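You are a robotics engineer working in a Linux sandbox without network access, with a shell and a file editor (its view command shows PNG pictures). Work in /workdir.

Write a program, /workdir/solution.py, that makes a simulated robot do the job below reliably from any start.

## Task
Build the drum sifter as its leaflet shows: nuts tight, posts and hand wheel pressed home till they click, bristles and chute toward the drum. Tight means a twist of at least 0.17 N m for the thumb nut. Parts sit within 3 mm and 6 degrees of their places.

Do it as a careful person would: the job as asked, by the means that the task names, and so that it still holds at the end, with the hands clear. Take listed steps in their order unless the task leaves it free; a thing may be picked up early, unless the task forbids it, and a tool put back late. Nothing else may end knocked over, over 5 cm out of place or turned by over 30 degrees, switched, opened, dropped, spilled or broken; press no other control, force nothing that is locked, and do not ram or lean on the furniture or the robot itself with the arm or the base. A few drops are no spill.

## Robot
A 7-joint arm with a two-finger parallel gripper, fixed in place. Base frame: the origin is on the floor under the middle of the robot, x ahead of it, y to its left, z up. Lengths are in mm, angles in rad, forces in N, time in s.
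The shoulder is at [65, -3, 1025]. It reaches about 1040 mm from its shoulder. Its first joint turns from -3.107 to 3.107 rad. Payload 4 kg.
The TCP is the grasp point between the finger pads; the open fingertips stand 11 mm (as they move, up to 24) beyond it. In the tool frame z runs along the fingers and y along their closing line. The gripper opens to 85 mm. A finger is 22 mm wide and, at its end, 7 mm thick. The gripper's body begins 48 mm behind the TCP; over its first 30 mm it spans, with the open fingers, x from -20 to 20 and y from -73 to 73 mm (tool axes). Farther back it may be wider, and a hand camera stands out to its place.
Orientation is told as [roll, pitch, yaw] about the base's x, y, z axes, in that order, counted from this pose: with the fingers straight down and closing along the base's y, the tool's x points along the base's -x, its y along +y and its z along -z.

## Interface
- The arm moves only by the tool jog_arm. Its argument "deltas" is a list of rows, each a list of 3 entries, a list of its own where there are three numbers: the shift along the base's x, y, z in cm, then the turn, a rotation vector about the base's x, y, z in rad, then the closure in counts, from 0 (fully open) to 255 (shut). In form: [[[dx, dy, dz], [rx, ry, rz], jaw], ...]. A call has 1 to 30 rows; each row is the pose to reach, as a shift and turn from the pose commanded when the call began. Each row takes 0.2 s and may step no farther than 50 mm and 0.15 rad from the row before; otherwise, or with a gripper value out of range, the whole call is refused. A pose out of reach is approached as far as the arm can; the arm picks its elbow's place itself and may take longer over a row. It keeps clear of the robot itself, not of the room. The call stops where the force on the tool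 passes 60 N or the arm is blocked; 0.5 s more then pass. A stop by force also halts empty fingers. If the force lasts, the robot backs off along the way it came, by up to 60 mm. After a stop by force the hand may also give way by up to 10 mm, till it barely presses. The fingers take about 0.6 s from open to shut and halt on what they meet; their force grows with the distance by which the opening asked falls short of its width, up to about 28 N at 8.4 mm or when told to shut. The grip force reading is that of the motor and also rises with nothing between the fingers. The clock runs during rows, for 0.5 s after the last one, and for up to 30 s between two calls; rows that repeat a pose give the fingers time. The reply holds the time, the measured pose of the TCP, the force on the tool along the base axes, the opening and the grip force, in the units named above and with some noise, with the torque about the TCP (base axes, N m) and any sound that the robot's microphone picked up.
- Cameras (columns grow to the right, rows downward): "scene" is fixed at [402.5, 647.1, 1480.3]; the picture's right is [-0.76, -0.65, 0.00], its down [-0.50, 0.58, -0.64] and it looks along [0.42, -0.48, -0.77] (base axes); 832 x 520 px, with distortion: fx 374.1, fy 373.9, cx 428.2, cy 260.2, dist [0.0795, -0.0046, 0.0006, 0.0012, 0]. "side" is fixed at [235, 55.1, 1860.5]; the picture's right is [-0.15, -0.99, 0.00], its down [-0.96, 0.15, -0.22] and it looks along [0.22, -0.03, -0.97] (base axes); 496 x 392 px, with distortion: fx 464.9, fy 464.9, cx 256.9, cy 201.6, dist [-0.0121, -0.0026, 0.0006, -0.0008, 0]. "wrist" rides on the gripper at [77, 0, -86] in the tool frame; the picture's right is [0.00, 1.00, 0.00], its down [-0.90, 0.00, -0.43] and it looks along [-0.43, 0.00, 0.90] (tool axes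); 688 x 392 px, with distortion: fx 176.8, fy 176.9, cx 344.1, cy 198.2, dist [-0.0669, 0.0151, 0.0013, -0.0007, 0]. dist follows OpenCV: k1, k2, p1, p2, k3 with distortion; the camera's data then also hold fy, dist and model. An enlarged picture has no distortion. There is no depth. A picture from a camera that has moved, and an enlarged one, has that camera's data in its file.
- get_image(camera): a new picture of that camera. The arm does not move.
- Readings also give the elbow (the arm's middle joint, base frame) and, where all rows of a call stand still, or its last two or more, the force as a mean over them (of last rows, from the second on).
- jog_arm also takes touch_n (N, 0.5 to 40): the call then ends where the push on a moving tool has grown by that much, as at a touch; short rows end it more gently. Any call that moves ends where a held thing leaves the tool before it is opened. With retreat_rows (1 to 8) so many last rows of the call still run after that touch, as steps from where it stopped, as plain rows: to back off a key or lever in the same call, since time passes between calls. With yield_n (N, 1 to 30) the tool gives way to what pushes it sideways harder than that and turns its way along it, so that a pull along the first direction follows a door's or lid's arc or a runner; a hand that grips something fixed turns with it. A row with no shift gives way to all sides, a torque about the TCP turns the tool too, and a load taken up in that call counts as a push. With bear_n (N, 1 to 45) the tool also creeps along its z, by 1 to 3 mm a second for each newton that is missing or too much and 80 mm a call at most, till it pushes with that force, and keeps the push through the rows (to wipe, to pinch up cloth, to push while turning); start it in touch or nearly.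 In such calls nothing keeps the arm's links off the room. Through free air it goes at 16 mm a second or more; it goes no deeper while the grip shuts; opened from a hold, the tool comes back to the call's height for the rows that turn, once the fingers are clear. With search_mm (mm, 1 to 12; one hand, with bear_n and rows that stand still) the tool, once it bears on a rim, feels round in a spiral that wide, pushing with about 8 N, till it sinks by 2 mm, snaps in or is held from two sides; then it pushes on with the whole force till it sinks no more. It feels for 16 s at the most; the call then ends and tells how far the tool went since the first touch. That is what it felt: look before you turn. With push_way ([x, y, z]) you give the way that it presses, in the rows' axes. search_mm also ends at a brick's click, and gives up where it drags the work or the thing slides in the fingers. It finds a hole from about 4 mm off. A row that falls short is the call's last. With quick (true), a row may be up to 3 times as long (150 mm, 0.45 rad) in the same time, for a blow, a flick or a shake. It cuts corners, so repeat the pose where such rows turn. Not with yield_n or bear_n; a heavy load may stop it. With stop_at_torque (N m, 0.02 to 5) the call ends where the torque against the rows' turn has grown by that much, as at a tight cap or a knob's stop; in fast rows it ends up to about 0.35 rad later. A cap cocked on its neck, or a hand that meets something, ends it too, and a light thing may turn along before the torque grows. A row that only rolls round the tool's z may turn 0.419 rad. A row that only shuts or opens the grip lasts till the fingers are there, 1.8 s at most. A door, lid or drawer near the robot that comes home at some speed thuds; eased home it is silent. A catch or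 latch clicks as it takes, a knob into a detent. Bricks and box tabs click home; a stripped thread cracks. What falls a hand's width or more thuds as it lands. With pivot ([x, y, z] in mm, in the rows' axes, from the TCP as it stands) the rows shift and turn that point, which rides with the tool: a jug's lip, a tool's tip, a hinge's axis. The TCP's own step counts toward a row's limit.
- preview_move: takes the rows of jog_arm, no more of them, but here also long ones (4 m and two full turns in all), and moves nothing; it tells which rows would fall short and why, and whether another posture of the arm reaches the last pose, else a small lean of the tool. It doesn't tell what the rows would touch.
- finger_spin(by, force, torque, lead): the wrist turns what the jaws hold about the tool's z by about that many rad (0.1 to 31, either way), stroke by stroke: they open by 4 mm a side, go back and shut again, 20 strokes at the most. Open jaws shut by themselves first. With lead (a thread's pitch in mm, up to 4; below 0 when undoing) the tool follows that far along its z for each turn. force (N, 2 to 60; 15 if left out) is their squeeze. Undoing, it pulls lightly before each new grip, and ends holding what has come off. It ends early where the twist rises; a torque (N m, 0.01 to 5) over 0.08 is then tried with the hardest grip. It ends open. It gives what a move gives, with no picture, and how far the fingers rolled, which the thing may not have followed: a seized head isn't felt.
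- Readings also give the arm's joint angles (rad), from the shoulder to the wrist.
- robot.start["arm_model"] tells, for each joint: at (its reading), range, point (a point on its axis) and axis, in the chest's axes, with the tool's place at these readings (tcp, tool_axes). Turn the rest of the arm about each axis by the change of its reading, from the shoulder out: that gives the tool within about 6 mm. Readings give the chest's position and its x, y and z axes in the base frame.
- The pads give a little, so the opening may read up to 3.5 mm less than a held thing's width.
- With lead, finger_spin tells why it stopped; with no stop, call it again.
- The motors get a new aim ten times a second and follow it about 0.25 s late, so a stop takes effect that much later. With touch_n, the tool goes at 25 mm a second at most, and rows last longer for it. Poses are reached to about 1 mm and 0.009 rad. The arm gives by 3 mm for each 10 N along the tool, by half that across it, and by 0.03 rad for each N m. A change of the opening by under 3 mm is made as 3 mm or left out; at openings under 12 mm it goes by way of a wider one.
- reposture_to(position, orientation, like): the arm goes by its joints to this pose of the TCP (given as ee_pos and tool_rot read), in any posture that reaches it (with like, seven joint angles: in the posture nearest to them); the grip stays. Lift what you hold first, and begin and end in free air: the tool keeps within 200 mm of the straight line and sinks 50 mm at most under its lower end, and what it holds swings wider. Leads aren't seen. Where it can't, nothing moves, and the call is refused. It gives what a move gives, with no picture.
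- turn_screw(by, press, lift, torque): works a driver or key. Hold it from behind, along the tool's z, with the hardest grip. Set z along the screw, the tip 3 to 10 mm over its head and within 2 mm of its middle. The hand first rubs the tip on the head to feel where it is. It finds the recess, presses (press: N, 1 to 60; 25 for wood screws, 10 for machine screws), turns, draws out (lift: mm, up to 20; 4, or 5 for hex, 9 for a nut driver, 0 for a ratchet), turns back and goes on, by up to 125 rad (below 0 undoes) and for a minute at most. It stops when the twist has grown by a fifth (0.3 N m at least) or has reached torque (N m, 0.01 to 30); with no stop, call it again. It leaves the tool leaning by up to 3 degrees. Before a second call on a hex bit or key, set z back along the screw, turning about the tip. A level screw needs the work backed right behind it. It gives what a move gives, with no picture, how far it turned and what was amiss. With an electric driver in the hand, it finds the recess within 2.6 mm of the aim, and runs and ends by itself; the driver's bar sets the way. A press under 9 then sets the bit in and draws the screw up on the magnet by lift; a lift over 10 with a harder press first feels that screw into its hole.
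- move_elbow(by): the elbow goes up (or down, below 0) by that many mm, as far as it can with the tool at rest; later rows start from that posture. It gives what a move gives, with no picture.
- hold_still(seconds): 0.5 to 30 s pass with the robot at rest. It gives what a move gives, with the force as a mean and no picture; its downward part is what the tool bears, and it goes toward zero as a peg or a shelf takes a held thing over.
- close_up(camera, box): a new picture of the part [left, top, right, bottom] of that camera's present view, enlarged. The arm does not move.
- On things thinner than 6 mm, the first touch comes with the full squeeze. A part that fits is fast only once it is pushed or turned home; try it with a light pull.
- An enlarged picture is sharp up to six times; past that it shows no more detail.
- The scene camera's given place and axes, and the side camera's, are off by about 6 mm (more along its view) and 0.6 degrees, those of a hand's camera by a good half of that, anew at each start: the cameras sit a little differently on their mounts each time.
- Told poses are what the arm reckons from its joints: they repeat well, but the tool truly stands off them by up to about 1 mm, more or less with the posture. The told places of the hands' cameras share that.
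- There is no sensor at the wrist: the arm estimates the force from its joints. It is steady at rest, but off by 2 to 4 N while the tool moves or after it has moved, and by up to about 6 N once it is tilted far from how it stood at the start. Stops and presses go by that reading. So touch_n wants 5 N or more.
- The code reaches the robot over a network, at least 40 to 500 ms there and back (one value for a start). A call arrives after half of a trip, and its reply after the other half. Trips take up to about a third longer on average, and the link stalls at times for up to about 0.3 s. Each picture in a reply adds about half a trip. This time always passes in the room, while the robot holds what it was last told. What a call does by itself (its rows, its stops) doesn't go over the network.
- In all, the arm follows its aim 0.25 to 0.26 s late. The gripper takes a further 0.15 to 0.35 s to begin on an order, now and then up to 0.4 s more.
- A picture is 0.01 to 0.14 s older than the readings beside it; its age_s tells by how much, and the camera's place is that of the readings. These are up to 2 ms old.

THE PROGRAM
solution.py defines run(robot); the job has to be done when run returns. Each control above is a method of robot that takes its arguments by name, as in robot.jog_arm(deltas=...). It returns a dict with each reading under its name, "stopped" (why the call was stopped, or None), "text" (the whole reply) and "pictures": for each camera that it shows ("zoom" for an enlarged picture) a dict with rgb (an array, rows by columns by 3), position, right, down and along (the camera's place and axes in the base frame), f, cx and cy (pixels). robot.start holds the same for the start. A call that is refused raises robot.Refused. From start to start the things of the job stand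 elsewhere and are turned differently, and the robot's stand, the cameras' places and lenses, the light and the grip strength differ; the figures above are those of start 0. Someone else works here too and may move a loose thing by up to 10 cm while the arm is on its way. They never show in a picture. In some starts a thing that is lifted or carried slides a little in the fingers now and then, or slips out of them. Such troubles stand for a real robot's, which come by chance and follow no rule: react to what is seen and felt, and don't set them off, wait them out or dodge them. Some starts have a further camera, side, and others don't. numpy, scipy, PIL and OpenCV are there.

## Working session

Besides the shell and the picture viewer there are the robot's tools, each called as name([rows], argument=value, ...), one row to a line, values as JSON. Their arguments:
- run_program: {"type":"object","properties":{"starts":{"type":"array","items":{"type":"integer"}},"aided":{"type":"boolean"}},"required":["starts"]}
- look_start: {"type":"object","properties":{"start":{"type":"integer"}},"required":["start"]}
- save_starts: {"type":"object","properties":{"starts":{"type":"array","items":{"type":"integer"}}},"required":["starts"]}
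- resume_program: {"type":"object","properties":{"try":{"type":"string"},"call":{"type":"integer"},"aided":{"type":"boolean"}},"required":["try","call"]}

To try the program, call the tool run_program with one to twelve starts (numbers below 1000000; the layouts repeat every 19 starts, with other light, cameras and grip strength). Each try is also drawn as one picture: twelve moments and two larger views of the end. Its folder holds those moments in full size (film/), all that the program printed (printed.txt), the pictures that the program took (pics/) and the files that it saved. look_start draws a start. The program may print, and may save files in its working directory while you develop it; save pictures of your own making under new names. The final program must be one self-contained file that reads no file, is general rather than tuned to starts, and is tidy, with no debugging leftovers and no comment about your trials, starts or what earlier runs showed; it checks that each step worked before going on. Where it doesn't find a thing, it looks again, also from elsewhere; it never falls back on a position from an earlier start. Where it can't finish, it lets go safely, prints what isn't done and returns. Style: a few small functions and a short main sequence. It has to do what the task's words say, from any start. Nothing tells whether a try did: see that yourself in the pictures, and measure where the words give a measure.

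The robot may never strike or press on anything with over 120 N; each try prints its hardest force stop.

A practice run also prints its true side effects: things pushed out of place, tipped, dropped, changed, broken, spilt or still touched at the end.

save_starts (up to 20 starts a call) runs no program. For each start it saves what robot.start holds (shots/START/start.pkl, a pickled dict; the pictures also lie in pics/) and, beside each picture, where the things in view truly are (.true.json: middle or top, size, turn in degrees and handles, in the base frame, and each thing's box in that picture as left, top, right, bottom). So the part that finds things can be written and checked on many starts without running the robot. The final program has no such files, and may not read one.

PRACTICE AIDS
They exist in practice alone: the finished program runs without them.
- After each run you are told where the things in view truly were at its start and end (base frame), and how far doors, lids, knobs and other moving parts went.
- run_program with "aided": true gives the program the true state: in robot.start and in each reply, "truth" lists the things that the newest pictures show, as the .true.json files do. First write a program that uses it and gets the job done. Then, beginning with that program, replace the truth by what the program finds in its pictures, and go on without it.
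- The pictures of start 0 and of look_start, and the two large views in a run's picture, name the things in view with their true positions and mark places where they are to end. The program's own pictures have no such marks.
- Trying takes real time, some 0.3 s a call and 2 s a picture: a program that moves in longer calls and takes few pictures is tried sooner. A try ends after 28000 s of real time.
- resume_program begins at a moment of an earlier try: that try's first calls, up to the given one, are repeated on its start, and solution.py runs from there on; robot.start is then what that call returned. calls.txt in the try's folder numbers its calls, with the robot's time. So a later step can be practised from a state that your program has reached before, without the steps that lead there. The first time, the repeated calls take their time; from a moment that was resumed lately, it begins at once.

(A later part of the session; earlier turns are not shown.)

```bash
cd /workdir; cat build.sh; wc -l src/*.py dev/debug.py; cat src/10_head.py src/20_shapes.py src/30_view.py
```

```text
#!/bin/bash
# usage: build.sh [extra python appended] ; build.sh final
cd /workdir
if [ "$1" = final ]; then cat src/*.py | grep -v '# dev$' > solution.py; else cat src/*.py dev/debug.py > solution.py; echo "$1" >> solution.py; fi
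python3 -c "import time;t=time.time();import solution;print('ok',round(time.time()-t,1),'s',len(open('solution.py').readlines()),'lines')"
   69 src/10_head.py
  137 src/20_shapes.py
  176 src/30_view.py
  134 src/40_find.py
  114 src/50_arm.py
  213 src/60_bench.py
  102 src/70_plan.py
  219 src/80_job.py
   51 dev/debug.py
 1215 total
"""Builds the drum sifter. Lengths are in mm, angles in rad, poses are 4 x 4 matrices."""
from collections import namedtuple
from functools import cached_property, lru_cache

import cv2
import numpy as np
from numpy import pi
from numpy.linalg import inv, norm
from scipy.spatial.transform import Rotation

RANDOM = np.random.default_rng(0)
UP = np.array([0, 0, 1.0])


# ---------------------------------------------------------------- poses

def nudge(step):
    """The pose, or stack of poses, made of a shift and a rotation vector."""
    step = np.asarray(step, float)
    T = np.zeros(step.shape[:-1] + (4, 4))
    T.reshape(-1, 4, 4)[:, :3, :3] = Rotation.from_rotvec(step[..., 3:].reshape(-1, 3)).as_matrix()
    T[..., :3, 3], T[..., 3, 3] = step[..., :3], 1
    return T


def shift(x=0, y=0, z=0):
    return nudge([x, y, z, 0, 0, 0])


def turn(x=0, y=0, z=0):
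    return nudge([0, 0, 0, x, y, z])


def steps_about(axis, count):
    """A full circle of turns about x, y or z."""
    return nudge(np.outer(np.arange(count) * 2 * pi / count, np.eye(6)[3 + 'xyz'.index(axis)]))


def product(first, second):
    """Each pose of one stack followed by each of another."""
    return (np.reshape(first, (-1, 1, 4, 4)) @ np.reshape(second, (-1, 4, 4))).reshape(-1, 4, 4)


def rotvec(T):
    return Rotation.from_matrix(T[..., :3, :3]).as_rotvec()


def apply(T, points):
    return np.asarray(points) @ T[:3, :3].T + T[:3, 3]


def place_of(poses, point=(0, 0, 0)):
    """Where a point of a frame, or of each in a stack, lies."""
    return poses[..., :3, :3] @ np.asarray(point, float) + poses[..., :3, 3]


def unit(v):
    return v / (norm(v, axis=-1, keepdims=True) + 1e-12)


def swing(a, b):
    """The shortest turn that takes direction a to direction b."""
    axis = np.cross(a, b)
    return turn(*unit(axis + [1e-9, 0, 0]) * np.arctan2(norm(axis), np.dot(a, b)))


def about(frame, motion):
    """A motion given in the axes of a frame, as seen from outside."""
    return frame @ motion @ inv(frame)


# ---------------------------------------------------------------- shapes: each loft is a stack of rings

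def lathe(profile, x=0, y=0, sides=24):
    a = np.arange(sides) * 2 * pi / sides
    return np.array([np.c_[x + r * np.cos(a), y + r * np.sin(a), np.full(sides, z)] for r, z in profile])


def tub(profile, x=0, y=0):
    """Rounded rectangles: half length, half width, corner radius, height."""
    arc = np.linspace(0, 1, 5 if any(row[2] for row in profile) else 1)
    corners = [(1, 1), (-1, 1), (-1, -1), (1, -1)]
    return np.array([[(x + sx * (hx - r) + r * np.cos(a), y + sy * (hy - r) + r * np.sin(a), z)
                      for k, (sx, sy) in enumerate(corners) for a in (k + arc) * pi / 2] for hx, hy, r, z in profile])


def block(x0, x1, y0, y1, z0, z1):
    hx, hy = (x1 - x0) / 2, (y1 - y0) / 2
    return tub([(0, 0, 0, z0), (hx, hy, 0, z0), (hx, hy, 0, z1), (0, 0, 0, z1)], x0 + hx, y0 + hy)


def bore(x, y, radius, bottom, top):
    """The two mouths of a hole along z."""
    return [lathe([(radius + 0.1, top), (radius, top), (radius, top - 0.3)], x, y, 16),
            lathe([(radius, bottom + 0.3), (radius, bottom), (radius + 0.1, bottom)], x, y, 16)]


def quads_of(loft):
    following = np.roll(loft, -1, 1)
    return np.stack([loft[:-1], following[:-1], following[1:], loft[1:]], 2)


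def areas(quads):
    """Outward normals, as long as the quads are large."""
    return np.cross(quads[..., 2, :] - quads[..., 0, :], quads[..., 3, :] - quads[..., 1, :]) / 2


def folds(loft):
    """Where two quads meet: both ends and both normals."""
    n = unit(areas(quads_of(loft)))
    return np.concatenate([np.stack([loft[1:-1], np.roll(loft, -1, 1)[1:-1], n[:-1], n[1:]], 2).reshape(-1, 4, 3),
                           np.stack([loft[:-1], loft[1:], np.roll(n, 1, 1), n], 2).reshape(-1, 4, 3)])


def scatter(lofts, count):
    """Random points on the surface, and the normals there."""
    quads = np.concatenate([quads_of(loft).reshape(-1, 4, 3) for loft in lofts])
    size = norm(areas(quads), axis=1)
    q = quads[RANDOM.choice(len(quads), count, p=size / size.sum())]
    s, t = RANDOM.random((2, count, 1))
    return (1 - t) * ((1 - s) * q[:, 0] + s * q[:, 1]) + t * ((1 - s) * q[:, 3] + s * q[:, 2]), unit(areas(q))


class Shape:
    """A rigid shape. Painted lofts have its colour, bare ones only show edges, dull ones only take up room."""

    def __init__(self, colour, painted, bare=(), dull=(), tips=True):
        self.colour, self.tips = colour, tips
        lofts = [*painted, *bare, *dull]
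        self.quads = np.concatenate([quads_of(loft).reshape(-1, 4, 3) for loft in lofts])
        self.walls = self.quads[norm(areas(self.quads), axis=1) > 100]
        self.paint, self.paint_normal = scatter(painted, 80)
        self._sample_edges(painted, bare)
        corners = self.quads.reshape(-1, 3)
        self.centre = (corners.min(0) + corners.max(0)) / 2
        self.radius = norm(corners - self.centre, axis=1).max()
        self.corners = np.unique(corners.round(1), axis=0)
        skin = scatter(lofts, int(min(norm(areas(self.quads), axis=1).sum() / 25, 3000)))[0]
        self.cloud = np.concatenate([skin, self.corners, self.edge[self.sharp]])

    def _sample_edges(self, painted, bare):
        """Points along the folds, with their direction and the normals of the two faces that meet there."""
        coloured = np.concatenate([folds(loft) for loft in painted])
        rows = np.concatenate([coloured] + [folds(loft) for loft in bare])
        length, flat = norm(rows[:, 1] - rows[:, 0], axis=1), (rows[:, 2] * rows[:, 3]).sum(1)
        counts = np.ceil(length / max(2, np.ptp(self.quads) / 50)).astype(int) * (length > 0.5) * (flat < 0.9999)
        index = np.arange(len(rows)).repeat(counts)
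        rows, share = rows[index], np.concatenate([(np.arange(n) + 0.5) / n for n in counts if n])[:, None]
        self.edge, self.tangent = rows[:, 0] + share * (rows[:, 1] - rows[:, 0]), unit(rows[:, 1] - rows[:, 0])
        self.normals, self.sharp, self.painted = rows[:, 2:], flat[index] < 0.8, index < len(coloured)
        chance = np.where(self.sharp, 1, 0.4)
        self.few = RANDOM.choice(len(chance), 160, p=chance / chance.sum())


def middles(shape, poses):
    return place_of(poses, shape.centre)


def pan_shape(colour, hx):
    return Shape(colour, [tub([(0, 0, 0, 0), (hx - 4, 46, 6, 0), (hx, 50, 6, 30), (hx - 2.5, 47.5, 3.5, 30),
                               (hx - 6.2, 43.8, 3.5, 2.5), (0, 0, 0, 2.5)])])


def stand_shape():
    outline = [(-40, 0), (40, 0), (40, 100), (7.5, 100), (4.5, 97), (4.5, 90),
               (-4.5, 90), (-4.5, 97), (-7.5, 100), (-40, 100)]
    slab = np.array([[(x, k * y, 50 + k * (z - 50)) for y, z in outline]
                     for x, k in [(-9, 0), (-9, 1), (9, 1), (9, 0)]])
    return Shape('blue', [slab], bore(0, -27, 4, 0, 100) + bore(0, 27, 4, 0, 100))


def drum_shape():
    """The axle lies along x, with its long end ahead."""
    def along_x(profile, sides=24):
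        return apply(turn(y=pi / 2), lathe(profile, sides=sides))
    rings = [along_x([(47, a + 1), (47, a), (52, a), (52, a + 12), (47, a + 12), (47, a + 11)], 48) for a in (-75, 63)]
    axle = [along_x([(0, -136), (4, -136), (4, -78)]), along_x([(4, 78), (4, 158), (2.5, 160), (0, 160)])]
    collars = [along_x([(4, a - 3), (8, a - 3), (8, a + 3), (4, a + 3)]) for a in (-106, 106, 138)]
    return Shape('red', rings, axle + collars, [along_x([(49, -63), (49, 63)])])


def hopper_shape():
    box = tub([(25.5, 26.5, 2.5, -2), (28, 29, 5, -2), (28, 29, 5, 39), (25.5, 26.5, 2.5, 39), (25.5, 26.5, 2.5, 5)])
    chute = apply(shift(0, 0, -10) @ turn(y=pi / 4), block(0, 34, -14, 14, -7, 7))
    return Shape('yellow', [box, block(-23, -1, -72, 72, -10, -3)],
                 bore(-12, -60, 5, -10, -3) + bore(-12, 60, 5, -10, -3), [chute])


PLATE, ROD_TIP = 18, 142.5
RODS = [(x, y) for x in (-120, 120) for y in (-27, 27)]
SOCKETS = [(-120, 60), (-120, -60), (-60, 68), (60, 68)]
BASE = Shape('teal', [block(-149.5, 149.5, -84.5, 84.5, 0, PLATE)],
             [lathe([(11, PLATE), (11, 34), (7.5, 34), (7.5, 33.7)], x, y) for x, y in SOCKETS]
             + [lathe([(3, PLATE), (3, ROD_TIP - 1.5), (2, ROD_TIP), (0, ROD_TIP)], x, y, 12) for x, y in RODS],
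             tips=False)
LONG_PAN, SHORT_PAN = pan_shape('brown', 62), pan_shape('pink', 30)
STAND, DRUM, HOPPER = stand_shape(), drum_shape(), hopper_shape()
KEEPER = Shape('white', [block(-9, 9, -40, 40, 0, 12)], bore(0, -27, 4, 0, 12) + bore(0, 27, 4, 0, 12))
NUT = Shape('yellow', [lathe([(3, 0.3), (3, 0), (6.5, 0), (6.5, 5), (11.1, 5), (11.1, 15), (3, 15), (3, 14.7)])])
WHEEL = Shape('black', [lathe([(0, 0), (9, 0), (9, 7), (21, 7), (23.3, 9), (23.3, 23), (21, 25), (0, 25)])])
POST = Shape('grey', [lathe([(7, 139), (7, 139.5), (4, 139.5), (4, 146.5), (2, 150), (0, 150)])],
             [lathe([(0, 0), (7, 0), (7, 139)])])
BRUSH = Shape('black', [block(-55, 55, -35, -9, 5, 13)],
              [block(-74, 74, -9, 9, 0, 18)] + bore(-60, 0, 5, 0, 18) + bore(60, 0, 5, 0, 18))
SHEET = tub([(0, 0, 0, 0), *[(210, 0.5, 0, z) for z in np.linspace(0, 297, 16)], (0, 0, 0, 297)])
LEAFLET = Shape('white', [apply(turn(x=-pi / 6), SHEET)], dull=[block(-212, 212, 3, 200, 0, 1)], tips=False)


# ---------------------------------------------------------------- pictures

COLOURS = {  # by redness, yellowness and lightness, each counted from the table's wood
    'teal': lambda r, y, v: (r < -0.28) & (abs(y + 0.1) < 0.22),
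    'blue': lambda r, y, v: (r < -0.1) & (y < -0.4),
    'pink': lambda r, y, v: (abs(r - 0.28) < 0.28) & (y < -0.13) & (r - y > 0.28),
    'red': lambda r, y, v: (r > 0.42) & (y < 0.3),
    'brown': lambda r, y, v: (abs(r - 0.45 * y - 0.18) < 0.11) & (abs(y - 0.2) < 0.35),
    'yellow': lambda r, y, v: (r > -0.17) & (y - r > 0.3) & (y + 0.25 * v > 0.2),
    'white': lambda r, y, v: (abs(r + 0.2) < 0.16) & (abs(y + 0.23) < 0.14) & (v > 0),
    'black': lambda r, y, v: (abs(r + 0.13) < 0.15) & (abs(y + 0.2) < 0.16) & (v < 0.1),
    'grey': lambda r, y, v: (abs(r + 0.17) < 0.15) & (abs(y + 0.22) < 0.16) & (v > -0.8),
    'wood': lambda r, y, v: (abs(r - 0.4 * y) < 0.07) & (abs(y - 0.11) < 0.2)}


def hues(rgb):
    return np.log(rgb.astype('f4') + 8) @ np.array([[1, -1, 0], [0, 1, -1], [1 / 3] * 3], 'f4').T


def wood_of(pictures):
    """The commonest light hue."""
    samples = np.concatenate([hues(picture['rgb'][::6, ::6]).reshape(-1, 3) for picture in pictures])
    wood = np.median(samples[samples[:, 2] > np.median(samples[:, 2])], 0)
    for _ in range(3):
        wood = np.median(samples[norm((samples - wood) * [1, 1, 0.2], axis=1) < 0.1], 0)
    return wood


def blurred(image, blur):
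    return cv2.GaussianBlur(image.astype('f4'), (0, 0), blur)


def sample(image, uv):
    return cv2.remap(image, uv.astype('f4'), None, cv2.INTER_LINEAR)


def camera_pose(picture):
    axes = np.array([picture['right'], picture['down'], picture['along']]).T
    return nudge([*picture['position'], *Rotation.from_matrix(axes).as_rotvec()])


class View:
    """An enlarged picture of the wrist camera; mount is the error of that camera's told place."""

    def __init__(self, picture, mount, wood):
        self.f, self.middle = float(picture['f']), np.array([picture['cx'], picture['cy']], 'f4')
        self.told = camera_pose(picture)
        self.camera, self.screens, self.maps = self.told @ mount, np.zeros((0, 4, 3)), {}
        self.rgb, self.hue = picture['rgb'], hues(blurred(picture['rgb'], 0.8)) - wood
        self.log = blurred(np.log(self.rgb + 20.0), 0.6)

    def mask(self, colour):
        return COLOURS[colour](*self.hue.transpose(2, 0, 1))

    @cached_property
    def ridges(self):
        """The thinned edges: their strength times the cosine and sine of twice their direction."""
        dx, dy = (cv2.Sobel(self.log, -1, *order, scale=0.25) for order in ((1, 0), (0, 1)))
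        thin = cv2.Canny((dx * 1000).astype('i2'), (dy * 1000).astype('i2'), 40, 60, L2gradient=True) > 0
        tensor = np.dstack([(dx * dx - dy * dy).sum(2), 2 * (dx * dy).sum(2)])
        return tensor * (thin / (norm(tensor, axis=2) + 0.12 ** 2))[..., None].astype('f4')

    def spots(self, shape):
        """The shape's colour, counting less amid a patch that is too large for the shape."""
        mask = self.mask(shape.colour).astype('f4')
        return mask * np.clip(1.6 - 1.6 * cv2.blur(mask, (int(np.ptp(shape.paint, axis=0).max() * self.f / 170),) * 2), 0.03, 1)

    def clues(self, shape, blur):
        """Blurred maps of the edges and of the shape's colour, each with a last layer of ones."""
        if (shape, blur) not in self.maps:
            edges, tint = blurred(self.ridges, blur) * blur * 2.5, blurred(self.spots(shape), blur)
            edges /= np.maximum(norm(edges, axis=2, keepdims=True), 1)
            self.maps[shape, blur] = [np.dstack([layers, np.ones_like(tint)]) for layers in (edges, tint)]
        return self.maps[shape, blur]

    def pixels(self, points):
        return points[..., :2] * (self.f / np.maximum(points[..., 2:], 1)) + self.middle

    def shows(self, points, radius=0):
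        """Whether points, given in the camera's axes, lie within a radius of what the picture shows."""
        half = np.array(self.rgb.shape[1::-1]) / 2
        beyond = (abs(self.pixels(points) - half) - half + 3).max(-1)
        return (beyond * points[..., 2] < radius * self.f) & (points[..., 2] > 20)

    def screen(self, shape, T):
        """Takes note of a thing that may hide others."""
        self.screens = np.concatenate([self.screens, apply(inv(self.camera) @ T, shape.walls)])

    def erase(self, shape, T):
        """Takes a known thing's colours out, so that it isn't taken for another."""
        quads = apply(inv(self.camera) @ T, shape.quads)
        for quad in self.pixels(quads[(quads[..., 2] > 20).all(1) & self.shows(quads, 100).any(1)]).round().astype('i4'):
            cv2.polylines(cv2.fillConvexPoly(self.hue, quad, (0, 0, 0)), [quad], True, (0, 0, 0), 4)

    def bares(self, shape, poses):
        """At which of the poses the middle of the shape is in the picture, and behind nothing else."""
        points = apply(inv(self.camera), middles(shape, poses))
        bare = self.shows(points, shape.radius * 0.7)
        bare[bare] = ~hidden(points[bare], self.screens)
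        return bare

    def steps(self, uv, normal, reach):
        """Offsets and weights of the steps in colour along short lines across expected edges."""
        along = np.arange(-reach - 2, reach + 3.0)
        grid = (uv[:, None, None] + along[:, None, None] * normal[:, None, None]
                + np.array([[-1.2], [0], [1.2]]) * (normal[:, ::-1] * [1, -1])[:, None, None])
        lines = cv2.remap(self.log, grid.astype('f4').reshape(len(uv), -1, 2), None, cv2.INTER_LINEAR,
                          borderMode=cv2.BORDER_REPLICATE).reshape(len(uv), len(along), 3, 3).mean(2)
        slope = norm(lines[:, 2:] - lines[:, :-2], axis=2)
        a, b, c = slope[:, :-2], slope[:, 1:-1], slope[:, 2:]
        offset = along[2:-2] + np.clip(0.5 * (a - c) / np.minimum(a - 2 * b + c, -1e-6), -0.5, 0.5)
        return offset, np.where((b > a) & (b >= c), b * b / (b * b + 0.12 ** 2), 0)


def hidden(points, quads):
    """Which points lie behind some quad, seen from the origin."""
    normal = unit(areas(quads))
    level = (normal * quads[:, 0]).sum(1)
    quads, normal, level = (a[level < 0].astype('f4') for a in (quads, normal, level))
    points = points.T.astype('f4')
    covered = normal @ points < level[:, None] - 0.8
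    for k in range(4):
        covered &= np.cross(quads[:, k], quads[:, (k + 1) % 4]) @ points <= 0
    return covered.any(0)


def in_sight(shape, view, M, points, facing):
    """Indices of the facing points that the view shows, with the shape at M in the camera's axes."""
    points = apply(M, points)
    index = np.flatnonzero(facing & view.shows(points))
    return index[~hidden(points[index], np.concatenate([apply(M, shape.quads), view.screens]))]


def outline(shape, view, M):
    """The edge points in sight, their pixels, and the directions across the edges there."""
    front = np.einsum('nkj,nj->nk', shape.normals, inv(M)[:3, 3] - shape.edge) > 0
    index = in_sight(shape, view, M, shape.edge, np.where(shape.sharp, front.any(1), front[:, 0] != front[:, 1]))
    points = shape.edge[index]
    uv = view.pixels(apply(M, points))
    return points, uv, unit(view.pixels(apply(M, points + 0.1 * shape.tangent[index])) - uv)[:, ::-1] * [1, -1]


def fit(sightings, place, spread, reaches=(6, 3, 2)):
    """The parameters x at which the edges of (shape, view) pairs, put at place(x), match their pictures."""
    spread = np.array(spread, float) + 1e-6
    x = np.zeros(len(spread))
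    for reach in reaches:
        seen = [(k, view, *outline(shape, view, M)) for k, ((shape, view), M) in enumerate(zip(sightings, place(x)))]
        seen = [item for item in seen if len(item[2])]
        if not seen:
            break

        def moved(x):
            M = place(x)
            return np.concatenate([((view.pixels(apply(M[k], points)) - uv) * normal).sum(1)
                                   for k, view, points, uv, normal in seen])
        offset, weight = map(np.concatenate, zip(*[view.steps(uv, n, reach + 1) for _, view, _, uv, n in seen]))
        now = moved(x)
        slopes = np.array([(moved(x + 1e-3 * step) - now) / 1e-3 for step in np.diag(spread)]).T
        for blur in np.geomspace(reach / 2, max(reach / 6, 0.7), 8):
            error = offset - moved(x)[:, None]
            share = weight * np.exp(-0.5 * (error / blur) ** 2)
            share /= (share.sum(1, keepdims=True) + 0.15) * 8 * blur ** 2
            stiffness = (slopes.T * share.sum(1)) @ slopes + np.eye(len(x))
            x = x + spread * np.linalg.solve(stiffness, slopes.T @ (share * error).sum(1) - x / spread)
    return x


def refine(shape, T, views, spread, frame=None, reaches=(6, 3, 2)):
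    """Fits a pose; spread tells how far it may shift and turn in the axes of a frame, by default about its middle."""
    frame = shift(*apply(T, shape.centre)) if frame is None else frame
    eyes, inner = [inv(view.camera) @ frame for view in views], inv(frame) @ T
    x = fit([(shape, view) for view in views], lambda x: np.array(eyes) @ (nudge(x) @ inner), spread, reaches)
    return frame @ nudge(x) @ inner
```

```bash
cd /workdir; cat src/40_find.py src/50_arm.py src/60_bench.py
```

```text
# ---------------------------------------------------------------- finding shapes

RESTS = np.array([turn(), turn(x=pi), turn(x=pi / 2), turn(x=-pi / 2), turn(y=pi / 2), turn(y=-pi / 2)])
FLIPS = product(steps_about('z', 4), RESTS)


def lowest(shape, poses):
    return (poses[..., 2, :3] @ shape.corners.T).min(-1) + poses[..., 2, 3]


def guesses(shape, view, levels):
    """Poses at rest on one of the levels that put a painted point on a pixel of the shape's colour."""
    uv = RANDOM.permutation(np.argwhere(view.spots(shape) ** 2 > RANDOM.random(view.rgb.shape[:2]))[:, ::-1])[:12000]
    n, eye = len(uv), view.camera[:3, 3]
    angles = RANDOM.normal(size=(n, 3)) * [0.3, 0.3, 0] * (RANDOM.random((n, 1)) < 0.2 * shape.tips)
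    T = nudge(np.c_[np.zeros((n, 3)), angles]) @ nudge(np.c_[np.zeros((n, 5)), RANDOM.uniform(-pi, pi, n)])
    T = T @ RESTS[RANDOM.choice(6, n, p=[0.5] + [0.1] * 5) * shape.tips]
    T[:, 2, 3] = RANDOM.choice(levels, n) - lowest(shape, T)
    points = np.einsum('nij,nj->ni', T[:, :3, :3], RANDOM.choice(shape.paint, n)) + T[:, :3, 3]
    rays = np.c_[(uv - view.middle) / view.f, np.ones(n)] @ view.camera[:3, :3].T
    points -= eye + rays * ((points[:, 2] - eye[2]) / np.minimum(rays[:, 2], -0.1))[:, None]
    T[:, :2, 3] = -points[:, :2]
    return T[view.bares(shape, T)]


def mean_of(values, shown, chosen):
    return (values * chosen).sum(1) / ((shown * chosen).sum(1) + 2)


def rate(shape, poses, views, blur):
    """How well each of many poses agrees with the pictures: edges along its own, its colour within and not around."""
    total, weight = np.zeros((2, len(poses)))
    edge, normals, sharp = shape.edge[shape.few], shape.normals[shape.few], shape.sharp[shape.few]
    points = np.concatenate([edge, edge + shape.tangent[shape.few], edge + 6 * unit(normals.sum(1)), shape.paint])
    points, cuts = np.c_[points, np.ones(len(points))].T.astype('f4'), len(edge) * np.arange(1, 4)
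    for view in views:
        near = view.bares(shape, poses)
        if not near.any():
            continue
        M = (inv(view.camera) @ poses[near]).astype('f4')
        eye = -np.einsum('nji,nj->ni', M[:, :3, :3], M[:, :3, 3])
        uv, ahead, around, within = np.split(view.pixels((M[:, :3] @ points).transpose(0, 2, 1)), cuts, 1)
        a, b, facing = (eye @ n.T > (n * p).sum(1) for n, p in
                        [(normals[:, 0], edge), (normals[:, 1], edge), (shape.paint_normal, shape.paint)])
        edges, tint = view.clues(shape, blur)
        (cos2, sin2, shown), (dx, dy) = sample(edges, uv).transpose(2, 0, 1), (ahead - uv).transpose(2, 0, 1)
        match = np.maximum((cos2 * (dy * dy - dx * dx) - 2 * sin2 * dx * dy) / (dx * dx + dy * dy + 1e-6), -0.2)
        colour = (mean_of(*sample(tint, within).transpose(2, 0, 1), facing)
                  - 0.8 * mean_of(*sample(tint, around).transpose(2, 0, 1), (a != b) & shape.painted[shape.few]))
        total[near] += shown.mean(1) * colour.clip(0) * (mean_of(match, shown, np.where(sharp, a | b, a != b)) + blur / 20)
        weight[near] += shown.mean(1)
    return total / (weight + 1.5)


def distinct(shape, poses, scores, count):
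    """The best poses, no two of which look alike."""
    R = poses[:, :3, :3]
    spread = R @ np.cov(shape.edge.T) @ R.transpose(0, 2, 1) / shape.radius
    marks = np.c_[middles(shape, poses), place_of(poses, shape.paint.mean(0)), spread.reshape(-1, 9)]
    order, kept = np.argsort(-scores), []
    while len(order) and len(kept) < count:
        kept.append(order[0])
        order = order[norm(marks[order] - marks[order[0]], axis=1) > shape.radius / 6 + 1]
    return poses[kept]


def climb(shape, poses, views, levels):
    """Shakes the poses, ever less, and keeps what rates better."""
    for size in np.geomspace(1, 0.1, 14) * (3 + shape.radius / 6):
        steps = RANDOM.normal(size=(len(poses), 24, 6)) * size * np.repeat([1, 1.5 / shape.radius], 3)
        steps *= RANDOM.random(steps.shape) < [0.6, 0.6, 0.3, 0.3 * shape.tips, 0.3 * shape.tips, 0.6]
        steps[:, 0] = 0
        motions, centres = nudge(steps), middles(shape, poses)[:, None]
        motions[..., :3, 3] += centres - (motions[..., :3, :3] @ centres[..., None])[..., 0]
        trials = motions @ poses[:, None]
        low = lowest(shape, trials)
        trials[..., 2, 3] += np.clip(low, min(levels) - 3, max(levels) + 5) - low
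        scores = rate(shape, trials.reshape(-1, 4, 4), views, 3 if size > 2.5 else 1.5).reshape(len(poses), -1)
        poses = trials[np.arange(len(poses)), scores.argmax(1)]
    return poses, scores.max(1)


def support(shape, T, views):
    """From 0 to 1: how far the pictures bear out the edges and the colour that they ought to show."""
    scores, weights = [], []
    for view in views:
        M = inv(view.camera) @ T
        points, uv, normal = outline(shape, view, M)
        facing = ((inv(M)[:3, 3] - shape.paint) * shape.paint_normal).sum(1) > 0
        paint = view.pixels(apply(M, shape.paint[in_sight(shape, view, M, shape.paint, facing)]))
        if len(points) > 5 and len(paint):
            offset, weight = view.steps(uv, normal, 3)
            match = (weight * np.exp(-0.5 * (offset / (0.5 + 0.4 * view.f / norm(middles(shape, M)))) ** 2)).max(1)
            scores.append(match.mean() * min(0.2 + sample(view.clues(shape, 1.5)[1], paint[None])[..., 0].mean(), 1))
            weights.append(len(points) / shape.sharp.sum())
    return np.dot(scores, weights) / (sum(weights) + 0.1)


def settle(shape, T, views):
    """The fitted pose and its support; the shape is taken to rest on a face unless the pictures say otherwise."""
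    views = [view for view in views if view.shows(middles(shape, inv(view.camera) @ T), shape.radius / 2)]
    free = refine(shape, T, views, [4, 4, 4] + [4 / shape.radius * shape.tips] * 2 + [4 / shape.radius])
    axes = np.concatenate([free[:3, :3].T, -free[:3, :3].T])
    level = about(shift(*middles(shape, free)), swing(axes[axes[:, 2].argmax()], UP)) @ free
    level = refine(shape, level, views, [2, 2, 2, 0, 0, 2 / shape.radius], reaches=(4, 2))
    return max((level, support(shape, level, views)), (free, 0.95 * support(shape, free, views)), key=lambda f: f[1])


def find(shape, views, levels, allowed):
    """The best of the allowed poses, and its support."""
    poses = np.concatenate([guesses(shape, view, levels) for view in views])
    poses = RANDOM.permutation(poses[allowed(poses)])[:15000]
    if not len(poses):
        return None, 0
    poses, scores = climb(shape, distinct(shape, poses, rate(shape, poses, views, 3), 40), views, levels)
    flips = about(shift(*shape.paint.mean(0)), FLIPS if shape.tips else FLIPS[::6])
    poses = product(distinct(shape, poses, scores * allowed(poses), 6), flips)
    poses, scores = climb(shape, distinct(shape, poses, rate(shape, poses, views, 3), 24), views, levels)
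    found = [settle(shape, T, views) for T in distinct(shape, poses, scores * allowed(poses), 5)]
    for view in views:
        view.maps.clear()
    return max(((T, score * allowed(T[None])[0]) for T, score in found), key=lambda f: f[1])


def calibrate(base, views):
    """The error of the camera's told place, and the base's pose, at which all the views agree on the base."""
    eyes = inv([view.told for view in views])

    def place(x):
        return inv(nudge(x[:6])) @ eyes @ base @ nudge([*x[6:9], 0, 0, x[9]])
    x = fit([(BASE, view) for view in views], place, [3] * 3 + [0.006] * 3 + [8] * 3 + [0.02], (20, 14, 9, 6, 3, 2))
    return nudge(x[:6]), base @ nudge([*x[6:9], 0, 0, x[9]])


# ---------------------------------------------------------------- the arm and its hand

DOWN = turn(y=pi)
SHOULDER, UPPER_ARM, FOREARM, WRIST = np.array([60, 0, 1025]), 420.8, 314.4, 309.5
OPEN = 85.3


def fingertip(width):
    """How far the fingertips stand beyond the TCP."""
    return np.sqrt(57.15 ** 2 - (width / 2 - 4.9) ** 2) - 32.6


def hand_boxes(width):
    """Fingers, links, body and camera in the tool's axes, each by its lower and upper bounds in x, y and z."""
    h, t = width / 2, fingertip(width)
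    finger = [(-11, 11, h, h + 7.5, t - 38, t), (-8, 8, h + 7.5, h + 13, t - 38, t - 6),
              (-14, 14, h + 2, h + 32, t - 58, t - 38), (-17.5, 17.5, 12, max(62, h + 32), -92, t - 55)]
    return np.array(finger + [(x0, x1, -y1, -y0, z0, z1) for x0, x1, y0, y1, z0, z1 in finger] + [
        (-20, 20, -42, 42, -103, -49), (-40, 40, -40, 40, -220, -103), (-56, -36, -12, 12, -122, -84),
        (63, 100, -13, 13, -116, -84), (36, 70, -13, 13, -128, -103), (33, 78, -46, 46, -166, -146)])


@lru_cache(None)
def hand(width):
    """The hand's walls, and points all over them."""
    lofts = [block(*box) for box in hand_boxes(width)]
    walls = np.concatenate([quads_of(loft).reshape(-1, 4, 3) for loft in lofts])
    tips = scatter(lofts[:2] + lofts[4:6], 300)[0]
    return Hand(walls, np.concatenate([np.unique(walls.reshape(-1, 3), axis=0), tips, scatter(lofts, 900)[0]]))


Hand = namedtuple('Hand', 'walls cloud')


def posture(poses):
    """For tool poses: the arm's heading, the forearm's pitch, the three wrist joints and the elbow's bend."""
    x, y, z = (place_of(poses, (0, 0, -WRIST)) - SHOULDER).T
    bend = np.arccos(np.clip((x * x + y * y + z * z - UPPER_ARM ** 2 - FOREARM ** 2) / (2 * UPPER_ARM * FOREARM), -1, 1))
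    pitch = np.arctan2(np.hypot(x, y), z) + np.arctan2(UPPER_ARM * np.sin(bend), FOREARM + UPPER_ARM * np.cos(bend))
    forearm = np.c_[np.arctan2(y, x), pitch]
    M = Rotation.from_euler('ZY', forearm).inv().as_matrix() @ poses[:, :3, :3]
    return np.c_[forearm, np.arctan2(M[:, 1, 2], M[:, 0, 2]), np.arccos(M[:, 2, 2].clip(-1, 1)),
                 np.arctan2(-M[:, 2, 1], M[:, 2, 0]), bend]


def strain(poses):
    """A cost that rises toward the joints' limits and is prohibitive beyond them."""
    joints = posture(poses)[:, 2:]
    excess = np.maximum([-1.2, 0.55, -1.7, 0.55] - joints, joints - [1.2, 1.75, 1.7, 2.25]) / [0.7, 0.25, 0.9, 0.3]
    return (2 * excess.clip(0) ** 2 + 200 * (excess > 1)).sum(1)


def line(start, end, step):
    """Poses straight from start to end, so many mm apart at most."""
    way = np.r_[place_of(end) - place_of(start), rotvec(end @ inv(start))]
    count = int(max(norm(way[:3]) / step, norm(way[3:]) / 0.135)) + 1
    return about(shift(*place_of(start)), nudge(np.outer(np.arange(1, count + 1) / count, way))) @ start


def route(start, end):
    """Poses along a straight line; the tool turns as it would by its joints."""
    ends = posture(np.array([start, end]))
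    for count in range(1, 200):
        share = np.linspace(0, 1, count + 1)[:, None]
        joints = ends[0] + share * (ends[1] - ends[0])
        turns = Rotation.from_euler('ZY', joints[:, :2]) * Rotation.from_euler('ZYZ', joints[:, 2:5] + [0, 0, pi])
        if norm(place_of(end) - place_of(start)) < 38 * count and (turns[1:] * turns[:-1].inv()).magnitude().max() < 0.13:
            break
    return nudge(np.c_[place_of(start) + share * (place_of(end) - place_of(start)), turns.as_rotvec()])


class Arm:
    def __init__(self, robot):
        self.robot, self.closure = robot, 0
        self.note(robot.start)
        self.lens = robot.start['pictures']['wrist']
        self.camera = inv(self.pose) @ camera_pose(self.lens)

    def note(self, reply):
        self.pose = nudge([*reply['ee_pos'], *Rotation.from_euler('xyz', reply['tool_rot']).as_rotvec()]) @ DOWN
        self.width, self.text, self.stopped = reply['gripper_width'], reply['text'], reply['stopped']
        log_reply(reply)  # dev

    def follow(self, poses, **options):
        """Goes through the poses; false where something stopped the arm."""
        for first in range(0, len(poses), 30):
            rows = [[((place_of(T) - place_of(self.pose)) / 10).tolist(), rotvec(T @ inv(self.pose)).tolist(), self.closure]
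                    for T in poses[first:first + 30]]
            self.note(self.robot.jog_arm(deltas=rows, **options))
            if self.stopped:
                return False
        return True

    def slide(self, target, step=20, **options):
        return self.follow(line(self.pose, target, step), **options)

    def grip(self, width):
        self.closure = int(np.clip(255 * (1 - width / OPEN), 0, 255))
        self.follow([self.pose])

    def feel(self, way, force, spiral):
        """Presses on and feels round for the hole."""
        self.follow([self.pose] * 3, bear_n=force, search_mm=spiral, push_way=list(map(float, way)))

    def picture(self, point, radius):
        """An enlarged picture of what lies within a radius of a point."""
        x, y, z = apply(inv(self.pose @ self.camera), point)
        lens, size = self.lens, np.array(self.lens['rgb'].shape[1::-1])
        half = size / 2 * np.clip(radius / max(z, 1) * lens['f'] / (size[1] / 2), 0.2, 0.6)
        middle = np.clip(np.array([x, y]) / max(z, 1) * lens['f'] + [lens['cx'], lens['cy']], half, size - half)
        box = np.r_[middle - half, middle + half].astype(int).tolist()
        return self.robot.close_up(camera='wrist', box=box)['pictures']['zoom']


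# ---------------------------------------------------------------- what is on the table

class Relief:
    """The heights of things as seen from above, in cells of 2 mm, and the same with ever wider margins."""
    CORNER, SIZE = np.array([-500, -900]), (1100, 850)

    def __init__(self, things, table, clutter):
        quads = np.concatenate([apply(T, shape.quads) for shape, T in things])
        quads = quads[np.argsort(quads[..., 2].max(1))]
        heights = np.full(self.SIZE, table, 'f4')
        for cells, top in zip(self.cells(quads), quads[..., 2].max(1)):
            cv2.fillConvexPoly(heights, cells, max(float(top), table))
        self.maps = [cv2.dilate(heights, cv2.getStructuringElement(cv2.MORPH_ELLIPSE, (n, n))) for n in (1, 3, 7, 11)]
        self.clutter = table + clutter
        self.wide = cv2.dilate(np.maximum(heights, self.clutter), np.ones((19, 19)))

    @classmethod
    def cells(cls, points):
        return np.clip((points[..., :2] - cls.CORNER) / 2 + 0.5, 0, np.array(cls.SIZE[::-1]) - 1).astype('i4')

    def depths(self, poses, points, maps):
        """For each map and pose: how far the deepest of the points lies under the heights."""
        points = (poses[:, :3].astype('f4') @ np.c_[points, np.ones(len(points))].T.astype('f4')).transpose(0, 2, 1)
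        cells = self.cells(points)
        index = cells[..., 1] * self.SIZE[1] + cells[..., 0]
        return np.array([(heights.take(index) - points[..., 2]).max(1) for heights in maps])

    def crowding(self, poses, points):
        """A cost for coming near things, prohibitive for touching them."""
        *depths, clutter = self.depths(poses, points, self.maps + [self.clutter])
        return [100, 8, 3, 1] @ np.clip((np.array(depths) + [[0.7], [1.5], [2.5], [4]]) / 1.5, 0, 1) + clutter.clip(0, 40) / 2


def carve(views, table):
    """Heights of unknown things: of places where no view looks through to plain wood."""
    rows, columns = np.mgrid[:Relief.SIZE[0]:2, :Relief.SIZE[1]:2]
    ground = np.dstack([columns * 2 + Relief.CORNER[0], rows * 2 + Relief.CORNER[1], np.full(rows.shape, table)])
    levels = np.arange(6, 70, 4)
    votes = np.zeros((len(levels), *rows.shape), 'f4')
    for view in views:
        busy = cv2.dilate((~view.mask('wood') | (norm(view.ridges, axis=2) > 0.3)).astype('f4'), np.ones((5, 5)))
        ballot = np.where(view.hue.any(2), 4 * busy - 3, 0).astype('f4')
        points, up = apply(inv(view.camera), ground).astype('f4'), view.camera[2, :3].astype('f4')
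        for vote, level in zip(votes, levels):
            vote += sample(ballot, view.pixels(points + float(level) * up))
    heights = ((votes > 1.5) * levels[:, None, None]).max(0).astype('f4')
    return cv2.resize(heights, Relief.SIZE[::-1], interpolation=cv2.INTER_NEAREST)


class Thing:
    def __init__(self, shape, pose=None):
        self.shape, self.pose, self.doubts = shape, pose, []

    @property
    def middle(self):
        return middles(self.shape, self.pose)


WALL = Shape('white', [block(-900, 900, 350, 400, 0, 700)])
GAZES = product(steps_about('z', 16), [turn(x=a) @ turn(y=b) @ DOWN for a in (-0.5, 0, 0.5) for b in np.arange(-2, 3) / 4])


class Bench:
    """Knows where things are, looks for them, and takes the arm between them."""

    def __init__(self, arm):
        self.arm, self.mount, self.table, self.wood = arm, np.eye(4), None, None
        self.base, self.leaflet, self.parts = Thing(BASE), Thing(LEAFLET), []
        self.clutter = np.full(Relief.SIZE, 170, 'f4')
        self.held, self.hold = None, None

    def things(self, *but):
        return [thing for thing in [self.base, self.leaflet, *self.parts] if thing.pose is not None and thing not in but]

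    def relief(self, but=None):
        things = [(thing.shape, thing.pose) for thing in self.things(but, self.held)]
        return Relief(things + [(WALL, self.base.pose)], self.table, self.clutter)

    def awkward(self, poses):
        """Strain, and a ban on taking the wrist near the wall and its rail."""
        return strain(poses) + 200 * (place_of(inv(self.base.pose) @ poses, (0, 0, -WRIST))[:, 1] > 210)

    def bulk(self):
        """Points on the hand and on what it holds, in the tool's axes."""
        load = [apply(self.hold, self.held.shape.cloud[::4])] if self.held else []
        return np.concatenate([hand(round(self.arm.width)).cloud, *load])

    def travel(self, target):
        """Goes over everything to the target, coming down on it from above."""
        path = route(self.arm.pose, target)
        relief, heights = self.relief(), path[:, 2, 3].copy()
        needed = heights + relief.depths(path, self.bulk(), [relief.wide])[0] + 18
        apart = abs(np.arange(len(path))[:, None] - np.arange(len(path)))
        path[:, 2, 3] = np.maximum(heights, (needed - 28 * (apart - 1).clip(0)).max(1))
        stops = [self.arm.pose, *path, target]
        return self.arm.follow(np.concatenate([line(a, b, 48) for a, b in zip(stops, stops[1:])] + [[target]]))

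    def view(self, picture, subject, tool=None):
        """A view in which all known things but the subject hide what is behind them."""
        view = View(picture, self.mount, self.wood)
        if tool is not None:
            view.screen(hand(round(self.arm.width)), tool)
        for thing in self.things(subject):
            view.screen(thing.shape, thing.pose)
            if thing is self.leaflet or thing.shape.colour == subject.shape.colour:
                view.erase(thing.shape, thing.pose)
        return view

    def glance(self, subject, point, radius):
        if self.held:
            self.held.pose = self.arm.pose @ self.hold
        return self.view(self.arm.picture(point, radius), subject, self.arm.pose)

    def circle(self, subject, count, distance, radius):
        """Views of a thing from several sides."""
        point, eye, relief = subject.middle, place_of(self.arm.camera), self.relief()
        rays = np.array([[-np.sin(a), 0, np.cos(a)] for a in (-0.1, 0.3)])
        poses = shift(*point) @ product(GAZES, [shift(*-eye - distance * k * ray) for ray in rays for k in (1, 1.3, 1.7)])
        poses = poses[self.awkward(poses) < 100]
        sights = place_of(poses, eye) - point
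        hiders = np.concatenate([apply(thing.pose, thing.shape.walls) for thing in self.things(subject, self.held)])
        blocked = [hidden(point - spot[None], hiders - spot)[0] for spot in point + sights]
        costs = (strain(poses) + 5 * norm(sights, axis=1) / distance + 12 * np.array(blocked) + 2 * poses[:, 2, 2]
                 + 30 * (0.75 - unit(sights)[:, 2]).clip(0) + 100 * (relief.depths(poses, self.bulk(), [relief.wide])[0] > -20))
        views = []
        for _ in range(count):
            best = np.argmin(costs + 0.5 * abs(posture(poses) - posture(self.arm.pose[None])).sum(1))
            self.travel(poses[best])
            views.append(self.glance(subject, point, radius))
            costs += 10 * np.exp((unit(sights) @ unit(sights[best]) - 1) / 0.12)
        return views

    def sweep(self):
        """Pictures from two arcs high over the table."""
        arcs = [(a, 340, -0.3, pi / 2) for a in range(110, -56, -22)] + [(a, 560, 0, -pi / 2) for a in range(-55, 111, 11)]
        self.arm.slide(shift(z=1065 - self.arm.pose[2, 3]) @ self.arm.pose, 45)
        pictures = []
        for heading, reach, lean, side in arcs:
            pose = shift(*SHOULDER) @ turn(z=np.radians(heading)) @ shift(reach, 0, 40) @ turn(y=lean) @ turn(z=side) @ DOWN
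            self.arm.follow(route(self.arm.pose, pose)[1:])
            pictures.append(self.arm.robot.close_up(camera='wrist', box=[172, 14, 516, 210])['pictures']['zoom'])
        return pictures

    def find_base(self, pictures):
        """Finds the base and the leaflet behind it, and learns from the base how the camera sits."""
        self.wood = wood_of(pictures)
        views = [View(picture, np.eye(4), self.wood) for picture in pictures]
        base, score = find(BASE, views, np.arange(690, 800, 10), lambda poses: poses[:, 2, 2] > 0)
        if score < 0.2:
            return False
        views = [view for view in views if view.bares(BASE, base[None])[0]]
        self.mount, self.base.pose = calibrate(base, views)
        self.table = self.base.pose[2, 3]
        self.leaflet.pose = find(LEAFLET, [self.view(picture, self.leaflet) for picture in pictures], [self.table + 3],
                                 lambda poses: (norm(place_of(poses) - place_of(base), axis=1) < 400)
                                 & (poses[:, :3, 1] @ base[:3, 1] > 0.95))[0]
        log('coarse', self.mount, self.base.pose)  # dev
        close = self.circle(self.base, 6, 230, 150)
        self.mount, self.base.pose = calibrate(self.base.pose, close + views[::3])
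        self.table = self.base.pose[2, 3]
        log('fine', self.mount, self.base.pose); keep('calib', close + views)  # dev
        return True

    def seek(self, thing, views, reach=None):
        """Looks for a thing within reach of where it was, or all over the table."""
        others = [other.middle for other in self.things(thing) if other.shape is thing.shape] + thing.doubts
        levels = self.table + np.array([0, 9] if thing.shape.tips else [0])
        if reach and thing.shape.tips:
            levels = [*levels, self.table + PLATE, lowest(thing.shape, thing.pose)]

        def allowed(poses):
            points = middles(thing.shape, poses)
            near = norm(points - thing.middle, axis=1) < reach if reach else (
                abs(apply(inv(self.base.pose), points)[:, :2]) < [620, 340]).all(1)
            return np.all([near] + [norm(points - other, axis=1) > 16 for other in others], 0)
        found = [find(thing.shape, views, levels, allowed)]
        if reach:
            found.append(settle(thing.shape, thing.pose, views))
        log_found(thing, found, views, reach)  # dev
        return max(found[::-1], key=lambda f: f[1])

    def find_parts(self, pictures, parts):
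        """Finds the parts one after the other; what is left in the pictures is clutter."""
        views = [View(picture, self.mount, self.wood) for picture in pictures]
        views = [view for view in views if view.mask('wood').mean() > 0.15]
        for thing in self.things(*parts) + parts:
            if thing in parts:
                thing.pose = self.seek(thing, views)[0]
            for view in views if thing.pose is not None else []:
                view.screen(thing.shape, thing.pose)
                view.erase(thing.shape, thing.pose)
        self.clutter = carve(views, self.table)

    def locate(self, thing):
        """Measures a thing from close by; where it isn't there, looks round from higher up, then everywhere."""
        radius = thing.shape.radius
        for scope in ('close', 'wide', 'close', 'all', 'close', 'all', 'close'):
            if scope == 'all' and thing is not self.base:
                thing.doubts += [thing.middle] * (thing.pose is not None)
                self.find_parts(self.sweep(), [thing])
            elif scope == 'wide' and thing.pose is not None:
                pose, score = self.seek(thing, self.circle(thing, 3, 330, 220), 260)
                thing.pose = pose if score > 0.25 else thing.pose
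            elif thing.pose is not None:
                pose, score = self.seek(thing, self.circle(thing, 2, max(190, 1.6 * radius), radius + 35), radius + 40)
                if score > 0.33:
                    moved, thing.pose = norm(middles(thing.shape, pose) - thing.middle), pose
                    if moved < 25:
                        thing.doubts = []
                        return True
        return False
```

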